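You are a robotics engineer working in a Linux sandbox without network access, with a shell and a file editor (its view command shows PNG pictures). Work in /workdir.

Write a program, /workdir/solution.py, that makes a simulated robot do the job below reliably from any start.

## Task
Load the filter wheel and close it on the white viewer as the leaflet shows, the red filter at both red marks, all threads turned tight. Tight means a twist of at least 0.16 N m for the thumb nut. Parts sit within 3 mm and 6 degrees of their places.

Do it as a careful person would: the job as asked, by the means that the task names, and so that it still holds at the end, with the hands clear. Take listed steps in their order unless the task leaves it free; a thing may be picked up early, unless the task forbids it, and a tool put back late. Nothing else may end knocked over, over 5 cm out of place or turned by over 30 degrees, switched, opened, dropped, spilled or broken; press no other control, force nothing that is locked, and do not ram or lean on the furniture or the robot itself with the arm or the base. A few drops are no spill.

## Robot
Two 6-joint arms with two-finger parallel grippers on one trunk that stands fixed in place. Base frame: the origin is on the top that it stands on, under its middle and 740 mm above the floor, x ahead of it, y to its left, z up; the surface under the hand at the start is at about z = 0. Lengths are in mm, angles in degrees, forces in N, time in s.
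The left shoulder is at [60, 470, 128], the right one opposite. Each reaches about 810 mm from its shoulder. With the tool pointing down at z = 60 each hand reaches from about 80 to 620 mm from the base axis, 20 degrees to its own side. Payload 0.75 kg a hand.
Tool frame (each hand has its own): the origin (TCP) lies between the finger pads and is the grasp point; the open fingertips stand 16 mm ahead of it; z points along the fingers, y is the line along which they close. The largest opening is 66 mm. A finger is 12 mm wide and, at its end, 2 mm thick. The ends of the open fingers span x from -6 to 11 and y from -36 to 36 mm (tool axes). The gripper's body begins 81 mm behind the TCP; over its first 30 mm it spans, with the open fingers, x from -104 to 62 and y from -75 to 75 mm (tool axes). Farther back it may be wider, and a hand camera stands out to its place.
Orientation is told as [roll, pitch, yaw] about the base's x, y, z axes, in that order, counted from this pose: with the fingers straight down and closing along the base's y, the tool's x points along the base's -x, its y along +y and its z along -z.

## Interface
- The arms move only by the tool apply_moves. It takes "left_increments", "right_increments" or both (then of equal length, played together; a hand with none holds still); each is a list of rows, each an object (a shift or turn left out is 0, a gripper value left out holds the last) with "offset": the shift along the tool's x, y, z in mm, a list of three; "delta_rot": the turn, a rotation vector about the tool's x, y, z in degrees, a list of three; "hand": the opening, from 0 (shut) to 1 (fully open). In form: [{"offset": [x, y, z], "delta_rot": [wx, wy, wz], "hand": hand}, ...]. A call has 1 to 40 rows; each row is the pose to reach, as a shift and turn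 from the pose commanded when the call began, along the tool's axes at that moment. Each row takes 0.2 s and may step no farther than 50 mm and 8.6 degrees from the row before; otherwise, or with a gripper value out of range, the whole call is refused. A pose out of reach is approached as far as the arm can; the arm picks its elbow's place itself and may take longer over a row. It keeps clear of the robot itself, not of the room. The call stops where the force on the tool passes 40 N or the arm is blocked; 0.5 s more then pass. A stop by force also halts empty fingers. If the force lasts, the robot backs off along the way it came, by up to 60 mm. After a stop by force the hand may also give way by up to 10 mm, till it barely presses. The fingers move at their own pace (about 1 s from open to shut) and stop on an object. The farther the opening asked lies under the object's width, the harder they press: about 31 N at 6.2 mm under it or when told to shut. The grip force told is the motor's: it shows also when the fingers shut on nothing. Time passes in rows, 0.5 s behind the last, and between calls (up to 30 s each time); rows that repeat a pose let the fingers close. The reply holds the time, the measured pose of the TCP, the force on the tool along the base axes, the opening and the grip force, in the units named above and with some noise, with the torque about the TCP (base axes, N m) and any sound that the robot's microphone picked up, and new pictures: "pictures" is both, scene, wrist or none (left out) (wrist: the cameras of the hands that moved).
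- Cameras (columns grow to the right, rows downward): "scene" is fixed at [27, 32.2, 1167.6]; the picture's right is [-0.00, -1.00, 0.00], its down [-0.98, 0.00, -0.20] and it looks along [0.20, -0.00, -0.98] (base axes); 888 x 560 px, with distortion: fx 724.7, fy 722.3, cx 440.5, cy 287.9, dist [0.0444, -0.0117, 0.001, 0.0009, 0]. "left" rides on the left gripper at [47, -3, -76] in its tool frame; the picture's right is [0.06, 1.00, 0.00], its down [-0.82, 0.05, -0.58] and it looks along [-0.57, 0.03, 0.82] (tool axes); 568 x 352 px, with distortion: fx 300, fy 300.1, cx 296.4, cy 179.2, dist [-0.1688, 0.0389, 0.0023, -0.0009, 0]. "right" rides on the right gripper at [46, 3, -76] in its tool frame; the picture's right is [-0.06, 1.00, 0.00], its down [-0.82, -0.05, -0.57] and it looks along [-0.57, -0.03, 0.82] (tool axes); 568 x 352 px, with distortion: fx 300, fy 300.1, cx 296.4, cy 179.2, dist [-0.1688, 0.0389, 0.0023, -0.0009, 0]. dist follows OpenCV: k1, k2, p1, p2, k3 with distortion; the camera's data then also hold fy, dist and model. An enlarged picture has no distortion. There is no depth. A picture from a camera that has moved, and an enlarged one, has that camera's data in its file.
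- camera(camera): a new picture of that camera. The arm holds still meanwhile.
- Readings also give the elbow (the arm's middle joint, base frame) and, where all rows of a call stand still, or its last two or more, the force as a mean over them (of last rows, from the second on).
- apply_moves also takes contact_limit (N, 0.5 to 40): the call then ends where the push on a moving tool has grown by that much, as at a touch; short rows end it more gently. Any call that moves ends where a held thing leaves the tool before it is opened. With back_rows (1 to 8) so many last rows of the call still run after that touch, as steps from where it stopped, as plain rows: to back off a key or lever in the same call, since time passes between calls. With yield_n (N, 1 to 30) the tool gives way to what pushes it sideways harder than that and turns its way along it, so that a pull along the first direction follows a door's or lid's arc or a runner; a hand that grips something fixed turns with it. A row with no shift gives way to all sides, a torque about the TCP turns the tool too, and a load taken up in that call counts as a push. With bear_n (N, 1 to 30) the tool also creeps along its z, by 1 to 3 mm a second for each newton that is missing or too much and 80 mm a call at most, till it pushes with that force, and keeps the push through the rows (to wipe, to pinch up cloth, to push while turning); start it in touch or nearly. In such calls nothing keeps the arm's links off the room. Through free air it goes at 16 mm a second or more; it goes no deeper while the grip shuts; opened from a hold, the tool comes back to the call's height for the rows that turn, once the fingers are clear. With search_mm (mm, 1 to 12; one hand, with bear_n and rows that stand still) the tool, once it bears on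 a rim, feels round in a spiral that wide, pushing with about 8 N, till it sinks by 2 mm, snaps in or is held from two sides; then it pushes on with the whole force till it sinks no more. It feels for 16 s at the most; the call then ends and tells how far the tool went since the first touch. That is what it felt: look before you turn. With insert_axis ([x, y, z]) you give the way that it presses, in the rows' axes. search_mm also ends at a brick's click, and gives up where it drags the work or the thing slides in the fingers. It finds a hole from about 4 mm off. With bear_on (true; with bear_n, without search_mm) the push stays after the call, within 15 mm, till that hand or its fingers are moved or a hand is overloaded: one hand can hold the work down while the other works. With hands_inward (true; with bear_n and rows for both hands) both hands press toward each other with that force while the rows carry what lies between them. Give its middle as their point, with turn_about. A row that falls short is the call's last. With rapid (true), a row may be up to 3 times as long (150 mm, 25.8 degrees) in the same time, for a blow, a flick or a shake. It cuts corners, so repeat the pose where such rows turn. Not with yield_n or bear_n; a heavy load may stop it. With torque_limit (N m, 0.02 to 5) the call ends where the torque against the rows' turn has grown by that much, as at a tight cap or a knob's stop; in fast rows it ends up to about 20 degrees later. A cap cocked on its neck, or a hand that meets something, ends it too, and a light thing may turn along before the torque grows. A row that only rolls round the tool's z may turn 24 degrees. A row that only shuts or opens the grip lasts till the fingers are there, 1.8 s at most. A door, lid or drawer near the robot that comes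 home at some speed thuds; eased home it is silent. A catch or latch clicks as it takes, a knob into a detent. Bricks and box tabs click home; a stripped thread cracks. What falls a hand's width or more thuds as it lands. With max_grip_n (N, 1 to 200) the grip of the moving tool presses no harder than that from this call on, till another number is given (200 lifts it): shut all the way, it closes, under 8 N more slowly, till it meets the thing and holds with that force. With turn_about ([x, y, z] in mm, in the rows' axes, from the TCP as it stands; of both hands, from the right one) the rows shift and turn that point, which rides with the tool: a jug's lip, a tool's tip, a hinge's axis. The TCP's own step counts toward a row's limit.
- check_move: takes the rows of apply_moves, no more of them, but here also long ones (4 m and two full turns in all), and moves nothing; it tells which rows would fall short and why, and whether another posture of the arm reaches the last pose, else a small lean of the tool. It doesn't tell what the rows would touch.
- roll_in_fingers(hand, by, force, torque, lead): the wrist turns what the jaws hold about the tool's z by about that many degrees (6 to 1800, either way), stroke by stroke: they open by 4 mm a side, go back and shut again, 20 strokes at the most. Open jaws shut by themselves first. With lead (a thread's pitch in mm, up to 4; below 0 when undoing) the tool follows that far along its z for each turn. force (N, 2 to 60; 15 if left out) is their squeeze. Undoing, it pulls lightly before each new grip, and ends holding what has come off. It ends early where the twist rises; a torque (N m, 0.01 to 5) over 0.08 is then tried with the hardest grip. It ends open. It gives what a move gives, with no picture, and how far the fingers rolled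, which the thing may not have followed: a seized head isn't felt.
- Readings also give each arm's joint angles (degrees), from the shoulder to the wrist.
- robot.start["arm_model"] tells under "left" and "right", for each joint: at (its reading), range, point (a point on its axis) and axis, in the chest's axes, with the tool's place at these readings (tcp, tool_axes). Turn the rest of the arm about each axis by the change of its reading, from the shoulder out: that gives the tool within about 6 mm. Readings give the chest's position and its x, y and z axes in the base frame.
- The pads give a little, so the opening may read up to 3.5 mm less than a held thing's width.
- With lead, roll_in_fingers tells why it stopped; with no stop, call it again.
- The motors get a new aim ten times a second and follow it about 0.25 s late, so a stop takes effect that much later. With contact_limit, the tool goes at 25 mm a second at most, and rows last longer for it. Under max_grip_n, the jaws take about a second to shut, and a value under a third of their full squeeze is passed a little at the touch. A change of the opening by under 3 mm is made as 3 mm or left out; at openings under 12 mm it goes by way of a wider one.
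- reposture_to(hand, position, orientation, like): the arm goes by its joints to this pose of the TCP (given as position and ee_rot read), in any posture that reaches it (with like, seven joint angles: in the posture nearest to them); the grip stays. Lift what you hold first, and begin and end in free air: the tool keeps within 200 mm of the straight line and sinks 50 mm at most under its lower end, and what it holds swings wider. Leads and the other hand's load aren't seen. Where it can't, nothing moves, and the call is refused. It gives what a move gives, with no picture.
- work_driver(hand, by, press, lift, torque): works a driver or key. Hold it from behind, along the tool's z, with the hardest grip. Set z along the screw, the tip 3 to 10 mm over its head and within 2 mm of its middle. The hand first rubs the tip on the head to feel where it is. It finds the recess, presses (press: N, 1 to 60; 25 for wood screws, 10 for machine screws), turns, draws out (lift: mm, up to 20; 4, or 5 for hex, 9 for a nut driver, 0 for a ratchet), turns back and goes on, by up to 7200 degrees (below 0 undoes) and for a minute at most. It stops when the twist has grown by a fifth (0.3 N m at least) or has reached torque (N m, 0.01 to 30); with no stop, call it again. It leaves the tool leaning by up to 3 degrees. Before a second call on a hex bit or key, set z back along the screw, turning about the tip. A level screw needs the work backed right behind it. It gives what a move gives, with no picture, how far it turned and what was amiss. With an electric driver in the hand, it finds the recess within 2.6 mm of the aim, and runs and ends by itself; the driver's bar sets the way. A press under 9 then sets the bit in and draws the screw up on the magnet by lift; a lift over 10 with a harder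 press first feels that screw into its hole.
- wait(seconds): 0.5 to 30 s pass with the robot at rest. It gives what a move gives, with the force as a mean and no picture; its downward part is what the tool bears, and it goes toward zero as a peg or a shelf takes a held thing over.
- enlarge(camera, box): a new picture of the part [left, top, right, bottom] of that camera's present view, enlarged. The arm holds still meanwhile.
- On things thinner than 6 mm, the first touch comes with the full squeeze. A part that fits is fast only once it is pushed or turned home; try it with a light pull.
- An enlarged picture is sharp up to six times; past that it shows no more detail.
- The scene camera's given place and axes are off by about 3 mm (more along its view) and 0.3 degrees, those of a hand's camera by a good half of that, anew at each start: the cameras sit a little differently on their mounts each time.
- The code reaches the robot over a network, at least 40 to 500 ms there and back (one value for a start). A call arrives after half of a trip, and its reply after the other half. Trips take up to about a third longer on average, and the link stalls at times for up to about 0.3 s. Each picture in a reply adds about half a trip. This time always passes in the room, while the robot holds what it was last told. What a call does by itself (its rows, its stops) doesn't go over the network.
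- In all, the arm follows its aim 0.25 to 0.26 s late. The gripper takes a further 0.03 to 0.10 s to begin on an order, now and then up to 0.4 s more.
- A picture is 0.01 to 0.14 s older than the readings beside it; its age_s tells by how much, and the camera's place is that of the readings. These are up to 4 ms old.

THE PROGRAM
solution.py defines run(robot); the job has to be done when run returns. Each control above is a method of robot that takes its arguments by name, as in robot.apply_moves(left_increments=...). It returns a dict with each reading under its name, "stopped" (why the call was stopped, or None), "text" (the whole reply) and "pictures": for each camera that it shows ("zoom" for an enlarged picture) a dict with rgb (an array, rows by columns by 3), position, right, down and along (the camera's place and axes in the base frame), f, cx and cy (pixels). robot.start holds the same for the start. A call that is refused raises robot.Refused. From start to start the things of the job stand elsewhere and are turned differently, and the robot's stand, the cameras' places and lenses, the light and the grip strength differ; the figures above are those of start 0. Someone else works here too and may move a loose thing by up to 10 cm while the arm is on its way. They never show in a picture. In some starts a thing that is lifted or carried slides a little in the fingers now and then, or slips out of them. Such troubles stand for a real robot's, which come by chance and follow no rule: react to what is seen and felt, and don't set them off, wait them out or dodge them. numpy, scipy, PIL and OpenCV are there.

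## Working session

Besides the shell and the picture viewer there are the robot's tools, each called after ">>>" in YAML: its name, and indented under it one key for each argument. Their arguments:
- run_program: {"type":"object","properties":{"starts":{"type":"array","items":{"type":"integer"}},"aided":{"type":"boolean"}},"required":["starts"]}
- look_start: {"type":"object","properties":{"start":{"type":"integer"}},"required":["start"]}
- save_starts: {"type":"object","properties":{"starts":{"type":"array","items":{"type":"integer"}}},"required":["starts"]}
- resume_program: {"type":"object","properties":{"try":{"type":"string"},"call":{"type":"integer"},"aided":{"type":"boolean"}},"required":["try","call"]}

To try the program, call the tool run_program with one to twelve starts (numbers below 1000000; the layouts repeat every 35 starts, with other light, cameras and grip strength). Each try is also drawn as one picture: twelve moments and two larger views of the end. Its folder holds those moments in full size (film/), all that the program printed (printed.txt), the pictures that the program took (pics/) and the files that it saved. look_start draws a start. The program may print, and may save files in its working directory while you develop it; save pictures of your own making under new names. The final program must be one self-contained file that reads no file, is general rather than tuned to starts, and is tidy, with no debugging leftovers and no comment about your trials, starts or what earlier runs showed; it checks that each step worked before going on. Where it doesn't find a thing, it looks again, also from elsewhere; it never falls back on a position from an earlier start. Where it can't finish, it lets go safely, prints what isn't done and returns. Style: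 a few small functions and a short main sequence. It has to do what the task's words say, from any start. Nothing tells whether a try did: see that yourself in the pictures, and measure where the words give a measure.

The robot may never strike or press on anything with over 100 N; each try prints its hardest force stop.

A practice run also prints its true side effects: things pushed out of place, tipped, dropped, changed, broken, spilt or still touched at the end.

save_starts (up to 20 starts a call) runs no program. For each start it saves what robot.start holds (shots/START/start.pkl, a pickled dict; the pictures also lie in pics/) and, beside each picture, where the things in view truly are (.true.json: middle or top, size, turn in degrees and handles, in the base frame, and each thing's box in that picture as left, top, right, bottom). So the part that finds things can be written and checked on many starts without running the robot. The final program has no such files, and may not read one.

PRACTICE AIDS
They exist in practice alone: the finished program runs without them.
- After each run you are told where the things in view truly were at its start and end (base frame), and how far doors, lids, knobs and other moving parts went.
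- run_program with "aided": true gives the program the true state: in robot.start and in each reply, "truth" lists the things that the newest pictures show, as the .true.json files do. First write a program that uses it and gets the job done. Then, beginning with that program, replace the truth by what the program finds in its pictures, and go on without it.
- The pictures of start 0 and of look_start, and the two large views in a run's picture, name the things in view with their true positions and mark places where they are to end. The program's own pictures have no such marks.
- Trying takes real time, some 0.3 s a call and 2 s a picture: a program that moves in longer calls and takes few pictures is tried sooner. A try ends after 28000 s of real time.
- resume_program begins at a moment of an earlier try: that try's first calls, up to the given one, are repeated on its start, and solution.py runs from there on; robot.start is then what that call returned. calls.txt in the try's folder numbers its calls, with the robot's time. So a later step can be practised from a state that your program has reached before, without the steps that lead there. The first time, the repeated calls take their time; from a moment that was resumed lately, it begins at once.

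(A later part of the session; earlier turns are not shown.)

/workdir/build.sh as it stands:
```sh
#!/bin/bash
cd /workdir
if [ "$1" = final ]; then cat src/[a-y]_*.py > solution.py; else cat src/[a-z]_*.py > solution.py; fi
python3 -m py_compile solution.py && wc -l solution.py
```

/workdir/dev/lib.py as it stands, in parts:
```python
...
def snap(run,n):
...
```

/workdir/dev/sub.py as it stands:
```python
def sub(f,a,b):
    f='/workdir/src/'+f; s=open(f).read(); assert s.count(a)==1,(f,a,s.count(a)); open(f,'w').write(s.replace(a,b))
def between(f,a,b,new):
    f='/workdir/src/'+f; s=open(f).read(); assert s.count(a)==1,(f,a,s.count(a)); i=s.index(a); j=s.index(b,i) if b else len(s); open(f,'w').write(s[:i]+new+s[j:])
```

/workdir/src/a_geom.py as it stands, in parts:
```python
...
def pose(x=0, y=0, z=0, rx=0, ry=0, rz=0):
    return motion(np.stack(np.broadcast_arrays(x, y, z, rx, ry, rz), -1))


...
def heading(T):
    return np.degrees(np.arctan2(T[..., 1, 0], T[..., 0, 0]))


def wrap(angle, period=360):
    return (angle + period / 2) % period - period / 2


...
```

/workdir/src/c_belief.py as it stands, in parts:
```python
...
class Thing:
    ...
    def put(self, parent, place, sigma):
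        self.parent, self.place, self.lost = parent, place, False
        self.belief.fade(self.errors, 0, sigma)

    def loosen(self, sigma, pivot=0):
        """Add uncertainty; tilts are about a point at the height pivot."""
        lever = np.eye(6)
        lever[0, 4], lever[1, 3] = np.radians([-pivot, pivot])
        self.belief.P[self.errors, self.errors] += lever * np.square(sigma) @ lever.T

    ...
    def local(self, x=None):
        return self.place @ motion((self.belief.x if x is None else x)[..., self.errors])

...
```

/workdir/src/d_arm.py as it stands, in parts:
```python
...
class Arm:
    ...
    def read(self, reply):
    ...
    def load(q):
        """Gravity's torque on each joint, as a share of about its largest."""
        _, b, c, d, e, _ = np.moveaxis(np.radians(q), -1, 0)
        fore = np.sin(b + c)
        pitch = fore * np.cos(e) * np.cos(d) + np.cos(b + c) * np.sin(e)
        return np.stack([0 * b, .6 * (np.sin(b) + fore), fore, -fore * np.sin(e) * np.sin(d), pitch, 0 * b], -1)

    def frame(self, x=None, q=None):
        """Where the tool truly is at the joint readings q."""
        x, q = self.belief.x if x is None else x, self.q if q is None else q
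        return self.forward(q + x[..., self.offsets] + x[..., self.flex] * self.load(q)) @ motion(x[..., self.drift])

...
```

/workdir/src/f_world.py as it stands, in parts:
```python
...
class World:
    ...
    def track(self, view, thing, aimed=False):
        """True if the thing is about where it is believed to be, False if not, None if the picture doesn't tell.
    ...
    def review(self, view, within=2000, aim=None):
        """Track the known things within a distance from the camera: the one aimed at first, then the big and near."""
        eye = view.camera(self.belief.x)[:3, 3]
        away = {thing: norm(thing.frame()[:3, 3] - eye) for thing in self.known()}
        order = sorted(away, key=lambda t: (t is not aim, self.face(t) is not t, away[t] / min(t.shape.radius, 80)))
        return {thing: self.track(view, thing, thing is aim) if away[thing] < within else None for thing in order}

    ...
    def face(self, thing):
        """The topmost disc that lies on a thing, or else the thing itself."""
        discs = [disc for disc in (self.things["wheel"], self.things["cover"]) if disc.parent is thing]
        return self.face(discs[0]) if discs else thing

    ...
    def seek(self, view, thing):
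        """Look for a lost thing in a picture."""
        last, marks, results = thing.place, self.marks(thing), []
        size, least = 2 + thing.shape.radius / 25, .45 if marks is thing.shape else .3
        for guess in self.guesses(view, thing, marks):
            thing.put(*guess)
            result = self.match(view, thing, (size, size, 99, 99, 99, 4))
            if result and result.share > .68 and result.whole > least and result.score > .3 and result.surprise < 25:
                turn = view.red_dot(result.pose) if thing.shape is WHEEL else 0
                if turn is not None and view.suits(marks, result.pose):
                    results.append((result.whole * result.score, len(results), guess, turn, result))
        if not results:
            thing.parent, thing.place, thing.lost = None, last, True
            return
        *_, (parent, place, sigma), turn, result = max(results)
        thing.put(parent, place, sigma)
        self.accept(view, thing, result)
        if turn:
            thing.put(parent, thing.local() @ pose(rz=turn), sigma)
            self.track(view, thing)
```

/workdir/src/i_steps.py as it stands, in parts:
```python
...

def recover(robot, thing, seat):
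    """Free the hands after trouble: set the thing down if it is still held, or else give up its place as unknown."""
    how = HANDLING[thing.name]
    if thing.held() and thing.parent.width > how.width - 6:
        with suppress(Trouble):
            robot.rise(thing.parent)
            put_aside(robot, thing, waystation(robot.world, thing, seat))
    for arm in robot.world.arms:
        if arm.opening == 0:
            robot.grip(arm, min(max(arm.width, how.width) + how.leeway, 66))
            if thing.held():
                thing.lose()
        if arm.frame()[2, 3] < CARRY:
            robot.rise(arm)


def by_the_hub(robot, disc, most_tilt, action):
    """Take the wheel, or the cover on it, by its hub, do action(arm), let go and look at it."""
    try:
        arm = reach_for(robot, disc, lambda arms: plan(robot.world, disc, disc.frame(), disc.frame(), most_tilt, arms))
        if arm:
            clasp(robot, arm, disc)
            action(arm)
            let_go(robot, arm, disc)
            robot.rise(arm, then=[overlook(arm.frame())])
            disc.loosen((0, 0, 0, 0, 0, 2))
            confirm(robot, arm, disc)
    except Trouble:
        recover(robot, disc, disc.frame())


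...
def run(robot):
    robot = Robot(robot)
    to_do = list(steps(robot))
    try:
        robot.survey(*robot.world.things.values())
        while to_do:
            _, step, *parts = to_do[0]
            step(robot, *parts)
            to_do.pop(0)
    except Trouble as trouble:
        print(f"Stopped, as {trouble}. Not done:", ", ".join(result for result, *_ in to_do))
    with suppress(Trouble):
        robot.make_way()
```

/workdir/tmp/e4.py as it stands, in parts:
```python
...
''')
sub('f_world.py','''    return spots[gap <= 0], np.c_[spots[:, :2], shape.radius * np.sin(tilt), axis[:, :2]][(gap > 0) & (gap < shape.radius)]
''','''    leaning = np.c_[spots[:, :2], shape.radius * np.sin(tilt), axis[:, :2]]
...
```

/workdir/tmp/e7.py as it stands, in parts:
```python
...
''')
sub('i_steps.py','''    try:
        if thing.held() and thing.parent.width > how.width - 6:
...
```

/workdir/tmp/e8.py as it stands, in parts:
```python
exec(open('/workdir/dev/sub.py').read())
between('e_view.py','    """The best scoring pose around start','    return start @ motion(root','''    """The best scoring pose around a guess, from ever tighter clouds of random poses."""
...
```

```bash
cd /workdir && sed -n '600,700p;730,745p;785,830p;858,935p' runs/051_start179/log.txt | grep -v " mv " | cut -c1-230
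```

```text
736 c353  > turn_to_mark wheel viewer
736 c353   > by_the_hub wheel
736 c353    > sight left wheel
749 c356     v172 whe 0.97/1/w0.26/b3 [ 0.5  0.8 -0.2 -0.1 -0.1  0. ] | pur 0.97/2/w0.66/b1 | gre 0.95/1/w0.57/b1 | red 0.89/2/w0.48/b1 | ora 1.00/0/w0.42/b1 | yel 1.00/1/w0.27/b0 | blu 1.00/0/w0.68/b0 | vie 0.92/2/w0.26/b0 [-0.2 
749 c356    < sight True
749 c356    > approach left wheel
753 c359     v173 whe 0.95/3/w0.21/b3 [-0.4  0.5  0.7  0.   0.1  0. ] | pur 1.00/0/w0.29/b1 | red 0.88/1/w0.50/b1 | gre 0.96/2/w0.69/b1 | blu 1.00/0/w0.68/b0 | vie 0.95/2/w0.19/b1 [-0.2  0.2 -0.   0.1  0.2 -0. ]
753 c359     settle 0 [ 1.   1.5  0.1 -0.   0.   0.1]
755 c361     v174 whe 0.92/18/w0.18/b3 [ 0.1 -0.   1.8  0.2  0.1 -0. ] | whe 0.92/18/w0.18/b8 [ 0.1 -0.   1.8  0.1  0.1 -0.5] | whe 0.92/18/w0.18/b12 [ 0.1 -0.   1.8  0.2  0.1 -0.4] | pur 1.00/0/w0.29/b1 | red 0.85/0/w0.48/b1 | gr
755 c361     settle 0 [-0.1 -0.9  0.9 -0.   0.   0.2]
755 c361    < approach True
755 c361    > clasp left wheel
758 c362    width 27.7 q [-63.9  43.3  61.7   0.8  74.1  -6.9]
758 c363    v175 whe 0.96/16/w0.13/b1 [-0.  -0.1 -1.4 -0.1 -0.2  0.9] | whe 0.96/15/w0.13/b8 [ 0.  -0.1 -1.3 -0.  -0.2  2. ] | whe 0.80/18/w0.13/b13 [ 0.  -0.2 -1.5  0.  -0.1  6.2] | pur 1.00/1/w0.29/b3 | red 0.83/3/w0.48/b1 | gre
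761 c364    roll 1.3 got 1.1 Mz 0.03 w 27.7 30.1 nutz 0.1
761 c365    v176 whe 0.97/1/w0.14/b1 [-0.  -0.3 -0.1 -0.1 -0.1 -0. ] | pur 1.00/0/w0.29/b3 | red 0.89/1/w0.53/b1 | gre 0.95/1/w0.68/b1 | blu 1.00/1/w0.68/b0 | vie 0.89/1/w0.13/b1 [-0.1  0.1 -0.1 -0.1  0.   0. ]
761 c365    > let_go left wheel
767 c369    v177 whe 0.98/2/w0.26/b2 [ 0.2  0.2  0.6 -0.  -0.1  0. ] | pur 1.00/2/w0.72/b3 | red 0.91/1/w0.47/b0 | gre 0.94/1/w0.45/b0 | blu 0.98/0/w0.67/b0 | vie 0.93/1/w0.25/b1 [-0.1 -0.1  0.1  0.1 -0.   0. ]
767 c369  wheelyaw 0.2
774 c371  v178 lea 1.00/0/w1.00/b0 | cov 0.52/0/w0.50/b0 | cov 0.62/0/w0.60/b1 | cov 0.63/0/w0.61/b2 | nut 1.00/0/w0.88/b0
774 c372  v179 cov 0.68/0/w0.56/b0 | cov 0.68/0/w0.56/b4 | cov 0.68/0/w0.57/b6
774 c373  v180 lea 1.00/0/w0.29/b0 | cov 0.61/0/w0.52/b0 | cov 0.60/0/w0.53/b3 | cov 0.62/3/w0.55/b4 | nut 0.81/0/w0.69/b0
774 c374  v181 lea 1.00/0/w0.55/b0 | cov 0.63/0/w0.61/b0 | cov 0.61/0/w0.60/b2 | cov 0.60/0/w0.59/b3 | nut 0.81/0/w0.70/b0
774 c375  v182 lea 1.00/0/w0.33/b0 | cov 0.68/0/w0.66/b0 | cov 0.66/1/w0.65/b4 | cov 0.63/1/w0.61/b6
774 c376  v183 lea 1.00/1/w0.54/b0 | cov 0.68/0/w0.67/b0 | cov 0.66/0/w0.64/b3 | cov 0.69/0/w0.66/b4 | nut 0.82/0/w0.70/b0
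774 c377  v184 lea 1.00/2/w0.19/b0 | nut 0.67/1/w0.28/b0 | nut 0.70/0/w0.31/b3 | nut 0.71/0/w0.32/b5
774 c378  v185 
774 c379  v186 cov 0.88/3/w0.83/b2
793 c381  v187 lea 1.00/1/w0.33/b1 | cov 0.93/0/w0.69/b0
793 c381  v187 found viewer [282.   12.8  -0.1] -178
793 c381  > install cover wheel
793 c381   > seated cover wheel
793 c381   < seated False
793 c381   > sight right cover
801 c384    v188 cov 0.89/2/w0.73/b2 [-1.2 -0.5  0.6 -0.   0.3 -0.1]
801 c384   < sight True
801 c384   > approach right cover
805 c387    v189 cov 0.89/3/w0.55/b3 [-0.4  0.2  0.9  0.2  0.   0.1]
805 c387    settle 0 [-0.4  0.5  2.1 -0.2  0.1 -0.1]
807 c389    v190 cov 0.87/3/w0.51/b3 [ 0.1  0.1 -0.7  0.1 -0.1 -0.1]
809 c390    settle 1 [ 0.9 -0.5 -0.2  0.1  0.2  0.2]
809 c390   < approach True
809 c390   > clasp right cover
810 c391   width 42.4 q [ 39.4  25.2 101.5   3.8  47.3 -13.3]
817 c395   > recover cover
825 c399   v191 whe 0.14/0/w0.06/b0 | whe 0.43/14/w0.20/b2 | whe 0.47/6/w0.23/b3 | lea 0.96/0/w0.96/b0 | pur 0.00/0/w0.00/b0 | pur 0.00/0/w0.00/b2 | pur 0.00/0/w0.00/b3 | gre 0.04/0/w0.03/b0 | gre 0.08/0/w0.05/b2 | red 0.00/0/w0.0
825 c399   v191 found cover [ 356.5 -219.     0. ] 2
825 c399   > seated cover wheel
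825 c399   < seated False
825 c399   > sight right cover
837 c402    v192 cov 0.88/2/w0.74/b2 [-1.   0.4  0.9 -0.1  0.2 -0.3]
837 c402   < sight True
837 c402   > approach right cover
841 c405    v193 cov 0.90/0/w0.55/b3 [-0.5 -0.  -0.1  0.2 -0.   0.1]
841 c405    settle 0 [-1.5  1.5 -0.3  0.  -0.1 -0.4]
843 c407    v194 cov 0.88/0/w0.52/b3 [-0.1  0.  -0.1  0.1 -0.1  0. ]
843 c407    settle 0 [ 0.3  0.2 -1.4  0.2 -0.1  0.2]
843 c407   < approach True
843 c407   > pick_up right cover
843 c407    > clasp right cover
845 c408    width 42.4 q [ 39.1  25.1 101.7   4.2  47.1 -13.9]
847 c410    v195 cov 0.88/0/w0.46/b6 [ 0.4 -0.4 -0.5  0.3 -0.2  0.2]
850 c411   > carry cover wheel
850 c411    > sight right wheel
852 c413     v196 whe 0.43/21/w0.06/b3 [ 0.2 -6.3  1.3 -0.3  0.  -0.4] | whe 0.83/12/w0.11/b6 [ 0.8 -9.8 -0.3 -0.1 -0.   1. ] | whe 0.87/5/w0.11/b8 [ 0.9 -9.7 -0.  -0.  -0.  -2.1] | cov 0.90/0/w0.46/b1 [ 0.  0. -0. -0.  0.  0.] | 
852 c413     DOUBT right
852 c413    < sight False
859 c415    v197 lea 0.68/1/w0.68/b7 | lea 0.68/1/w0.68/b10 | lea 0.68/1/w0.68/b10 | cov 0.83/2/w0.79/b5 | nut 0.14/0/w0.12/b3 | nut 0.16/0/w0.14/b4 | nut 0.11/0/w0.10/b4
859 c416    v198 
859 c417    v199 lea 0.30/0/w0.09/b1 | lea 0.33/0/w0.10/b9 | lea 0.27/0/w0.08/b10 | nut 0.10/0/w0.08/b6 | nut 0.11/0/w0.10/b6 | nut 0.13/0/w0.11/b7
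859 c418    v200 lea 0.44/1/w0.25/b1 | lea 0.43/0/w0.24/b8 | lea 0.44/0/w0.25/b9 | nut 0.14/0/w0.12/b5 | nut 0.14/0/w0.12/b5 | nut 0.11/0/w0.10/b6
859 c419    v201 lea 0.84/0/w0.28/b1
910 c443   v219 lea 0.69/1/w0.69/b0 | lea 0.69/0/w0.69/b6 | lea 0.69/0/w0.69/b7 | nut 0.02/0/w0.02/b0 | nut 0.11/0/w0.10/b1 | nut 0.16/0/w0.15/b2
910 c443   v219 found cover [ 232.4 -330.6    0. ] -7
910 c444   v220 cov 0.97/1/w0.94/b1
910 c445   v221 lea 0.30/0/w0.09/b0 | lea 0.30/0/w0.09/b9 | lea 0.27/0/w0.08/b10 | cov 0.93/0/w0.29/b0 | nut 0.03/0/w0.02/b0 | nut 0.13/1/w0.11/b2 | nut 0.11/0/w0.10/b4
910 c446   v222 lea 0.45/0/w0.25/b0 | lea 0.44/0/w0.25/b8 | lea 0.42/0/w0.24/b9 | cov 0.97/0/w0.78/b0 | nut 0.05/0/w0.04/b0 | nut 0.15/0/w0.12/b2 | nut 0.13/0/w0.11/b3
910 c447   v223 lea 0.84/0/w0.28/b0 | cov 0.98/0/w0.94/b0
910 c448   v224 lea 0.47/0/w0.25/b0 | lea 0.45/0/w0.25/b10 | lea 0.45/0/w0.25/b12 | cov 0.96/0/w0.51/b0 | nut 0.07/0/w0.05/b0 | nut 0.13/0/w0.11/b3 | nut 0.12/0/w0.10/b4
910 c449   v225 lea 0.50/0/w0.10/b0 | lea 0.55/0/w0.11/b15 | lea 0.59/0/w0.11/b17 | nut 0.07/0/w0.03/b0 | nut 0.18/0/w0.08/b3 | nut 0.18/0/w0.08/b5
910 c450   v226 
910 c451   v227 
928 c453   v228 lea 1.00/0/w0.21/b2
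928 c454   v229 lea 1.00/0/w0.27/b5
980 c490   v260 cov 0.99/2/w0.51/b1
1000 c492   v261 lea 1.00/1/w0.33/b1
1000 c492   v261 found viewer [281.2  12.6  -0.1] -178
1000 c492   > seated cover wheel
1000 c492   < seated False
1000 c492   > sight right cover
1009 c495    v262 cov 0.91/3/w0.77/b2 [ 0.5  1.   1.7  0.1 -0.2  0.1]
1009 c495   < sight True
1009 c495   > approach right cover
1012 c498    v263 cov 0.93/2/w0.58/b3 [-0.8  0.3  0.3  0.3 -0.3  0.1]
1012 c498    settle 0 [ 1.5 -0.2  2.4 -0.3  0.9 -0.1]
1014 c500    v264 cov 0.93/3/w0.53/b3 [-0.1  0.1  0.8  0.2 -0.2  0. ]
1014 c500    settle 0 [-0.1 -0.7 -0.3  0.   0.1  0.3]
1014 c500   < approach True
1014 c500   > pick_up right cover
1014 c500    > clasp right cover
1017 c501    width 42.4 q [ 38.2   1.3 132.7   2.5  44.8  -4.6]
1018 c503    v265 cov 0.94/1/w0.48/b6 [ 0.2 -0.7 -0.9  0.4 -0.4  0.4]
1021 c504   > carry cover wheel
1021 c504    > sight right wheel
1024 c506     v266 whe 0.43/19/w0.06/b4 [ 1.9 -7.7  2.8 -0.4  0.2 -0.1] | whe 0.78/14/w0.11/b7 [  2.9 -11.1   1.3  -0.2   0.1  -1.1] | whe 0.82/7/w0.11/b10 [  2.9 -11.2   1.4  -0.2   0.1  -1.5] | cov 0.93/0/w0.47/b1 [-0.  -0.  -0.
1024 c506     DOUBT right
1024 c506    < sight False
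1033 c508    v267 lea 0.96/1/w0.96/b7 | cov 0.64/11/w0.63/b4 | cov 0.65/5/w0.54/b5 | cov 0.58/3/w0.51/b6 | nut 0.90/0/w0.76/b4
1033 c509    v268 
1033 c510    v269 lea 0.94/1/w0.27/b1 | nut 0.81/0/w0.68/b1
1033 c511    v270 lea 0.94/0/w0.52/b1 | nut 0.81/0/w0.70/b0
1033 c512    v271 lea 1.00/0/w0.33/b1
1033 c513    v272 lea 0.95/1/w0.52/b1 | nut 0.81/0/w0.68/b0
1033 c514    v273 lea 0.82/3/w0.16/b1 | nut 0.71/2/w0.32/b0 | nut 0.71/0/w0.32/b3 | nut 0.71/0/w0.32/b5
1033 c515    v274 
1033 c516    v275 cov 0.94/0/w0.48/b1 [ 0.  -0.  -0.1 -0.  -0.1  0. ]
1050 c518    v276 
1099 c544    v298 lea 1.00/2/w0.33/b2
1099 c544    v298 found viewer [280.2  12.4  -0.1] -178
1099 c544    > sight right wheel
1107 c547     v299 whe 0.11/7/w0.01/b7 [ 4.9  2.  -2.7  0.4 -0.2  0.3] | whe 0.13/6/w0.02/b9 [ 6.6  3.8 -2.9  0.3 -0.2  0.6] | whe 0.15/4/w0.02/b12 [ 6.9  4.5 -2.   0.2 -0.2 -1.4] | cov 0.93/0/w0.48/b1 [ 0.1 -0.   0.   0.1  0.1  0
1107 c547     DOUBT right
1107 c547    < sight False
1113 c549    v300 lea 0.93/1/w0.93/b7 | cov 0.88/2/w0.85/b6 | nut 0.90/0/w0.79/b3
1113 c550    v301 
1113 c551    v302 lea 0.88/1/w0.25/b1 | nut 0.82/0/w0.68/b1
1113 c552    v303 lea 0.92/1/w0.51/b1 | nut 0.83/0/w0.70/b0
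1113 c553    v304 lea 0.87/0/w0.29/b1 | cov 1.00/5/w0.17/b1
1113 c554    v305 lea 0.94/0/w0.52/b1 | nut 0.81/0/w0.68/b0
1113 c555    v306 lea 1.00/3/w0.19/b1 | nut 0.71/2/w0.31/b0 | nut 0.70/0/w0.29/b3 | nut 0.71/0/w0.31/b5
1113 c556    v307 lea 1.00/0/w0.23/b2 | nut 1.00/1/w0.84/b1
1113 c557    v308 cov 0.91/1/w0.47/b1 [-0.1 -0.   0.1  0.   0.1  0.1] | lea 1.00/1/w0.23/b1 | nut 1.00/1/w0.84/b2
1132 c559    v309 
1132 c560    v310 cov 0.92/0/w0.47/b0 [ 0.   0.  -0.  -0.   0.1  0.1]
1138 c562    v311 lea 1.00/0/w1.00/b0 | cov 0.69/1/w0.67/b1 | cov 0.71/0/w0.70/b3 | cov 0.70/0/w0.69/b4 | nut 1.00/0/w0.86/b0
1138 c563    v312 
1138 c564    v313 lea 1.00/0/w0.29/b0 | nut 0.80/0/w0.66/b0
1138 c565    v314 lea 1.00/0/w0.55/b0 | nut 0.81/0/w0.71/b0
1138 c566    v315 lea 1.00/0/w0.33/b1 | cov 0.71/16/w0.13/b1 | cov 0.60/1/w0.11/b9 | cov 0.64/1/w0.11/b14
1138 c567    v316 lea 1.00/1/w0.54/b0 | nut 0.82/0/w0.69/b0
1138 c568    v317 lea 1.00/3/w0.19/b0 | nut 0.70/1/w0.29/b0 | nut 0.71/0/w0.31/b3 | nut 0.70/0/w0.29/b5
1138 c569    v318 
1138 c570    v319 cov 0.92/0/w0.47/b0 [ 0.   0.  -0.  -0.   0.   0.1]
1157 c572    v320 lea 1.00/0/w0.33/b2
1157 c572    v320 found viewer [281.2  12.6  -0.1] -178
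1157 c572    > sight right wheel
1165 c575     v321 whe 0.91/13/w0.12/b6 [-1.9 -6.3 -0.8  0.  -0.  -0.3] | cov 0.93/1/w0.48/b0 [-0.   0.   0.1 -0.   0.1  0.1] | gre 0.89/2/w0.61/b1 | vie 0.77/8/w0.13/b1 [-0.3  0.2 -0.2 -0.1  0.1  1.1]
1165 c575    < sight True
1168 c576   > line_up cover wheel
1168 c577    v322 cov 0.92/0/w0.47/b2 [ 0.   0.   0.  -0.   0.1  0.2] | whe 0.58/5/w0.08/b1 [-0.5 -0.9  0.9  0.1  0.   0. ] | whe 0.68/3/w0.10/b5 [-2.3 -1.2 -0.3 -0.1 -0.4 -0.9] | whe 0.76/2/w0.10/b9 [-2.3 -1.2 -0.4 -0.1 -0.4 -1. 
1170 c579    v323 cov 0.92/0/w0.47/b2 [0. 0. 0. 0. 0. 0.] | whe 0.57/0/w0.07/b1 [ 0.1 -0.1 -0.   0.1 -0.  -0. ] | whe 0.71/2/w0.08/b5 [-0.1 -0.5  0.1  0.4 -0.1  3.2] | whe 0.76/2/w0.09/b9 [-0.1 -0.5  0.1  0.4 -0.1  3.3] | red 1.00
1175 c583    v324 cov 0.92/0/w0.47/b2 [ 0. -0.  0.  0.  0.  0.] | whe 0.65/1/w0.07/b1 [-0.  -0.1  0.2  0.1  0.   0. ] | whe 0.73/4/w0.08/b6 [-0.5 -0.7  0.2  0.5 -0.1 -0.1] | whe 0.73/4/w0.08/b9 [-0.5 -0.7  0.2  0.5 -0.1 -0.1] | re
1179 c586   < [-0.3 -0.3 11.1 -0.8  0.5 -0. ] over 23.6
1179 c586   > lower cover wheel
1181 c588    v325 cov 0.90/0/w0.45/b2 [-0.  -0.  -0.   0.  -0.   0.1] | whe 0.80/1/w0.06/b2 [-0.1 -0.1  0.9  0.   0.   0. ] | blu 1.00/0/w0.21/b1 | gre 1.00/2/w0.26/b1 | vie 0.95/2/w0.07/b1 [ 0.3  0.1  0.4  0.  -0.   0.2]
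1181 c588    misfit cover [0.2 7.1] [-0.1 -0.2  5.5 -1.   0.6  0.2]
1183 c590    v326 cov 0.88/7/w0.45/b2 [-0.2 -0.   0.6 -0.1  0.2  1.2] | whe 0.70/0/w0.04/b3 [ 0.4  0.2  0.  -0.   0.   0.3] | whe 0.75/0/w0.04/b7 [ 0.5  0.3  0.1 -0.   0.   1.3] | whe 0.75/0/w0.04/b12 [ 0.5  0.3  0.1 -0.   0.   1.
1183 c590    misfit cover [0.3 0.3] [ 0.2  0.2 -0.1  0.2  0.1  0.7]
1183 c590   < lower True
1183 c590   > release cover wheel
1183 c590    > let_go right cover
1189 c594    v327 cov 0.87/3/w0.67/b5 [ 0.5  1.   1.6 -0.   0.1  0.7] | nut 0.12/0/w0.04/b1 | nut 0.96/5/w0.32/b3 | nut 1.00/2/w0.33/b4 | whe 0.95/1/w0.06/b1 [-0.4 -0.6  0.3 -0.   0.   0. ] | vie 0.97/3/w0.21/b1 [ 0.2  0.5  0.5 -0
1189 c594   < release True
1189 c594   > seated cover wheel
1189 c594    misfit cover [0.3 0.8] [  -0.    -0.3    0.7    0.2    0.  -179.9]
1189 c594   < seated True
1189 c594  wheelyaw 0.9
1189 c594  > turn_to_mark cover viewer
1189 c594  wheelyaw 0.9
```

```bash
cd /workdir && cat > dev/t21.py <<'E'
exec(open('/workdir/dev/lib.py').read())
import re
from multiprocessing import Pool
TRUE={191:(327,83,-85),190:(387,71,-116),177:(332,2,-82),179:(285,24,-87),164:(324,-59,41),172:(326,-43,120)}
def one(job):
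    s,n=job; w,v=snap(f'051_start{s}',n); t=w.things['viewer']
    if not t.lost or w.face(t) is t: return None
    w.review(v); w.seek(v,t); side=pickle.load(open(f'/workdir/runs/051_start{s}/v{n:03d}.pkl','rb'))[1]
    if t.lost: return None
    T=t.frame(); return s,n,side or 'scene',w.face(t).name,np.r_[T[:2,3]-TRUE[s][:2],wrap(heading(T)+90-TRUE[s][2])]
if __name__=='__main__':
    jobs=[]
    for s in TRUE:
        for n in map(int,re.findall(r'v(\d+) found viewer',open(f'/workdir/runs/051_start{s}/log.txt').read())): jobs.append((s,n))
    with Pool() as p: R=[r for r in p.map(one,jobs,1) if r]
    for r in R: print(*r)
    print(len(R),'rms',np.sqrt(np.mean([r[4]**2 for r in R],0)))
E
OMP_NUM_THREADS=1 python3 dev/t21.py > tmp/before.txt; python3 - <<'E'
exec(open('dev/sub.py').read())
sub('f_world.py','''            thing.put(parent, thing.local() @ pose(rz=turn), sigma)
            self.track(view, thing)
''','''            thing.put(parent, thing.local() @ pose(rz=turn), sigma)
            self.track(view, thing)
        if marks is not thing.shape:
            # The disc on top tells the place better than the little that shows of the thing itself.
            thing.loosen((8, 8, 0, 0, 0, 2))
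            self.track(view, self.face(thing), aimed=True)
''')
E
OMP_NUM_THREADS=1 python3 dev/t21.py > tmp/after.txt; paste tmp/before.txt tmp/after.txt | column -t -s$'\t'
```

```text
bash: column: command not found
```

```bash
cd /workdir && paste -d'|' tmp/before.txt tmp/after.txt
```

```text
191 43 scene wheel [3.75 1.11 0.19]|191 43 scene wheel [ 4.28 -1.71  0.21]
191 83 scene wheel [ 3.42  1.18 -0.19]|191 83 scene wheel [ 3.19 -2.4   0.03]
191 113 scene wheel [ 3.25 -3.57 -0.05]|191 113 scene wheel [ 3.19 -3.76  0.13]
191 128 scene cover [ 2.84 -0.67 -0.08]|191 128 scene cover [ 2.97 -3.76 -0.11]
190 44 left wheel [ 0.88 -0.76 -0.43]|190 44 left wheel [ 1.16 -0.9  -0.62]
190 89 scene wheel [-0.21  7.07 -0.45]|190 89 scene wheel [ 0.03 -0.12 -0.41]
190 108 scene wheel [-3.13 -0.22 -1.74]|190 108 scene wheel [ 0.18 -0.53 -1.44]
190 133 scene cover [-2.82 -1.25 -0.56]|190 133 scene cover [-0.48  0.01 -0.44]
177 33 scene wheel [ 5.74 -0.06 -0.18]|177 33 scene wheel [ 6.12 -0.51 -0.35]
177 75 scene wheel [ 1.   -1.04 -0.7 ]|177 75 scene wheel [ 2.43 -1.62 -0.93]
177 113 scene wheel [ 1.24 -1.52 -0.42]|177 113 scene wheel [ 2.13 -1.68 -0.42]
177 130 scene cover [2.12 5.06 1.01]|177 130 scene cover [ 3.25 -1.79 -0.24]
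179 88 left wheel [ -1.79 -11.54  -0.7 ]|179 88 left wheel [-1.6  -2.28 -0.64]
179 153 left wheel [-3.29 -3.08 -0.61]|179 153 left wheel [-2.88 -1.58 -0.18]
179 187 left wheel [ -2.95 -11.19  -0.55]|179 187 left wheel [-3.41 -1.3  -0.94]
179 261 left wheel [ -3.71 -11.42  -0.55]|179 261 left wheel [-4.13 -1.52 -0.93]
179 298 left wheel [ -4.58 -11.62  -0.76]|179 298 left wheel [-4.93 -1.85 -0.49]
179 320 left wheel [ -3.55 -11.39  -0.58]|179 320 left wheel [-4.02 -1.59 -0.57]
179 337 left cover [-3.66 -9.99 -0.59]|179 337 left cover [-3.85 -0.16 -0.81]
164 61 right wheel [ 0.42 -4.36 -0.11]|164 61 right wheel [ 1.37 -3.04 -0.2 ]
164 108 right wheel [ 0.74 -3.95 -0.43]|164 108 right wheel [ 2.19 -2.73 -0.15]
164 144 left wheel [ 2.96 -3.47 -0.45]|164 144 left wheel [ 1.26 -1.89 -0.3 ]
164 159 scene cover [-0.56 -2.43  0.02]|164 159 scene cover [ 1.38 -1.55 -0.2 ]
172 29 scene wheel [ 3.5  -1.44 -0.03]|172 29 scene wheel [ 4.52 -2.1  -0.17]
172 68 scene wheel [-6.68 -2.5  -0.58]|172 68 scene wheel [-6.16 -2.65 -0.62]
172 96 scene wheel [ 0.55  2.93 -0.66]|172 96 scene wheel [-6.27 -1.58  0.13]
172 119 right cover [-9.85 12.37 -0.49]|172 119 right cover [-6.23 -3.64 -0.64]
27 rms [3.6  6.33 0.6 ]|27 rms [3.6  2.06 0.56]
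```

```bash
cd /workdir && python3 - <<'E'
exec(open('dev/sub.py').read())
sub('i_steps.py','''def recover(robot, thing, seat):
    """Free the hands after trouble: set the thing down if it is still held, or else give up its place as unknown."""
''','''def recover(robot, thing, seat, trouble):
    """Free the hands after trouble: set the thing down if it is still held, or else give up its place as unknown."""
    print(f"Starting over with the {thing.name}, as {trouble}.")
''')
sub('i_steps.py','''    except Trouble:
        recover(robot, disc, disc.frame())''','''    except Trouble as trouble:
        recover(robot, disc, disc.frame(), trouble)''')
sub('i_steps.py','''        except Trouble:
            recover(robot, thing, parent.frame() @ place)''','''        except Trouble as trouble:
            recover(robot, thing, parent.frame() @ place, trouble)''')
E
./build.sh final && python3 -m py_compile solution.py && awk 'length>120' solution.py | wc -l && grep -n "recover(\|print(\|open(\|^import\|^from" solution.py && diff wip/final_049.py solution.py; cp solution.py wip/final_052.py
```

```text
1491 solution.py
0
7:from contextlib import suppress
8:from dataclasses import dataclass, replace
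9:from typing import Callable
11:import cv2
12:import numpy as np
13:from numpy.linalg import inv, norm
14:from scipy.ndimage import gaussian_filter1d
15:from scipy.spatial.transform import Rotation
1299:def recover(robot, thing, seat, trouble):
1301:    print(f"Starting over with the {thing.name}, as {trouble}.")
1328:        recover(robot, disc, disc.frame(), trouble)
1461:            recover(robot, thing, parent.frame() @ place, trouble)
1489:        print(f"Stopped, as {trouble}. Not done:", ", ".join(result for result, *_ in to_do))
462,464c462,466
<         rim = shape.key[self.outline(T, shape.key)[2], :3] * [.9, .9, 1]
<         _, saturation, value = self.at(self.hsv, self.project(apply(T, rim))).T
<         return shape.hue is not None or np.median(saturation * value) < 22 and (np.median(value) < 75) == shape.dark
---
>         rim = shape.key[self.outline(T, shape.key)[2], :3]
>         inside, around = (self.at(self.hsv, self.project(apply(T, np.vstack([rim * [k, k, 1] for k in scales])))).T
>                           for scales in ((.4, .9), (1.5, 2)))
>         dark = np.median(inside[2]) < max(75, np.percentile(around[2], 75) / 2)
>         return shape.hue is not None or np.median(inside[1] * inside[2]) < 22 and dark == shape.dark
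684c686
<         return replace(thing.shape, key=key, faint=disc.shape.faint, pivot=0, period=80)
---
>         return replace(thing.shape, key=key, faint=disc.shape.faint, dark=disc.shape.dark, pivot=0, period=80)
735c737
<                 if turn is not None and view.suits(thing.shape, result.pose):
---
>                 if turn is not None and view.suits(marks, result.pose):
745a748,751
>         if marks is not thing.shape:
>             # The disc on top tells the place better than the little that shows of the thing itself.
>             thing.loosen((8, 8, 0, 0, 0, 2))
>             self.track(view, self.face(thing), aimed=True)
1293c1299
< def recover(robot, thing, seat):
---
> def recover(robot, thing, seat, trouble):
1294a1301
>     print(f"Starting over with the {thing.name}, as {trouble}.")
1320,1321c1327,1328
<     except Trouble:
<         recover(robot, disc, disc.frame())
---
>     except Trouble as trouble:
>         recover(robot, disc, disc.frame(), trouble)
1453,1454c1460,1461
<         except Trouble:
<             recover(robot, thing, parent.frame() @ place)
---
>         except Trouble as trouble:
>             recover(robot, thing, parent.frame() @ place, trouble)
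```

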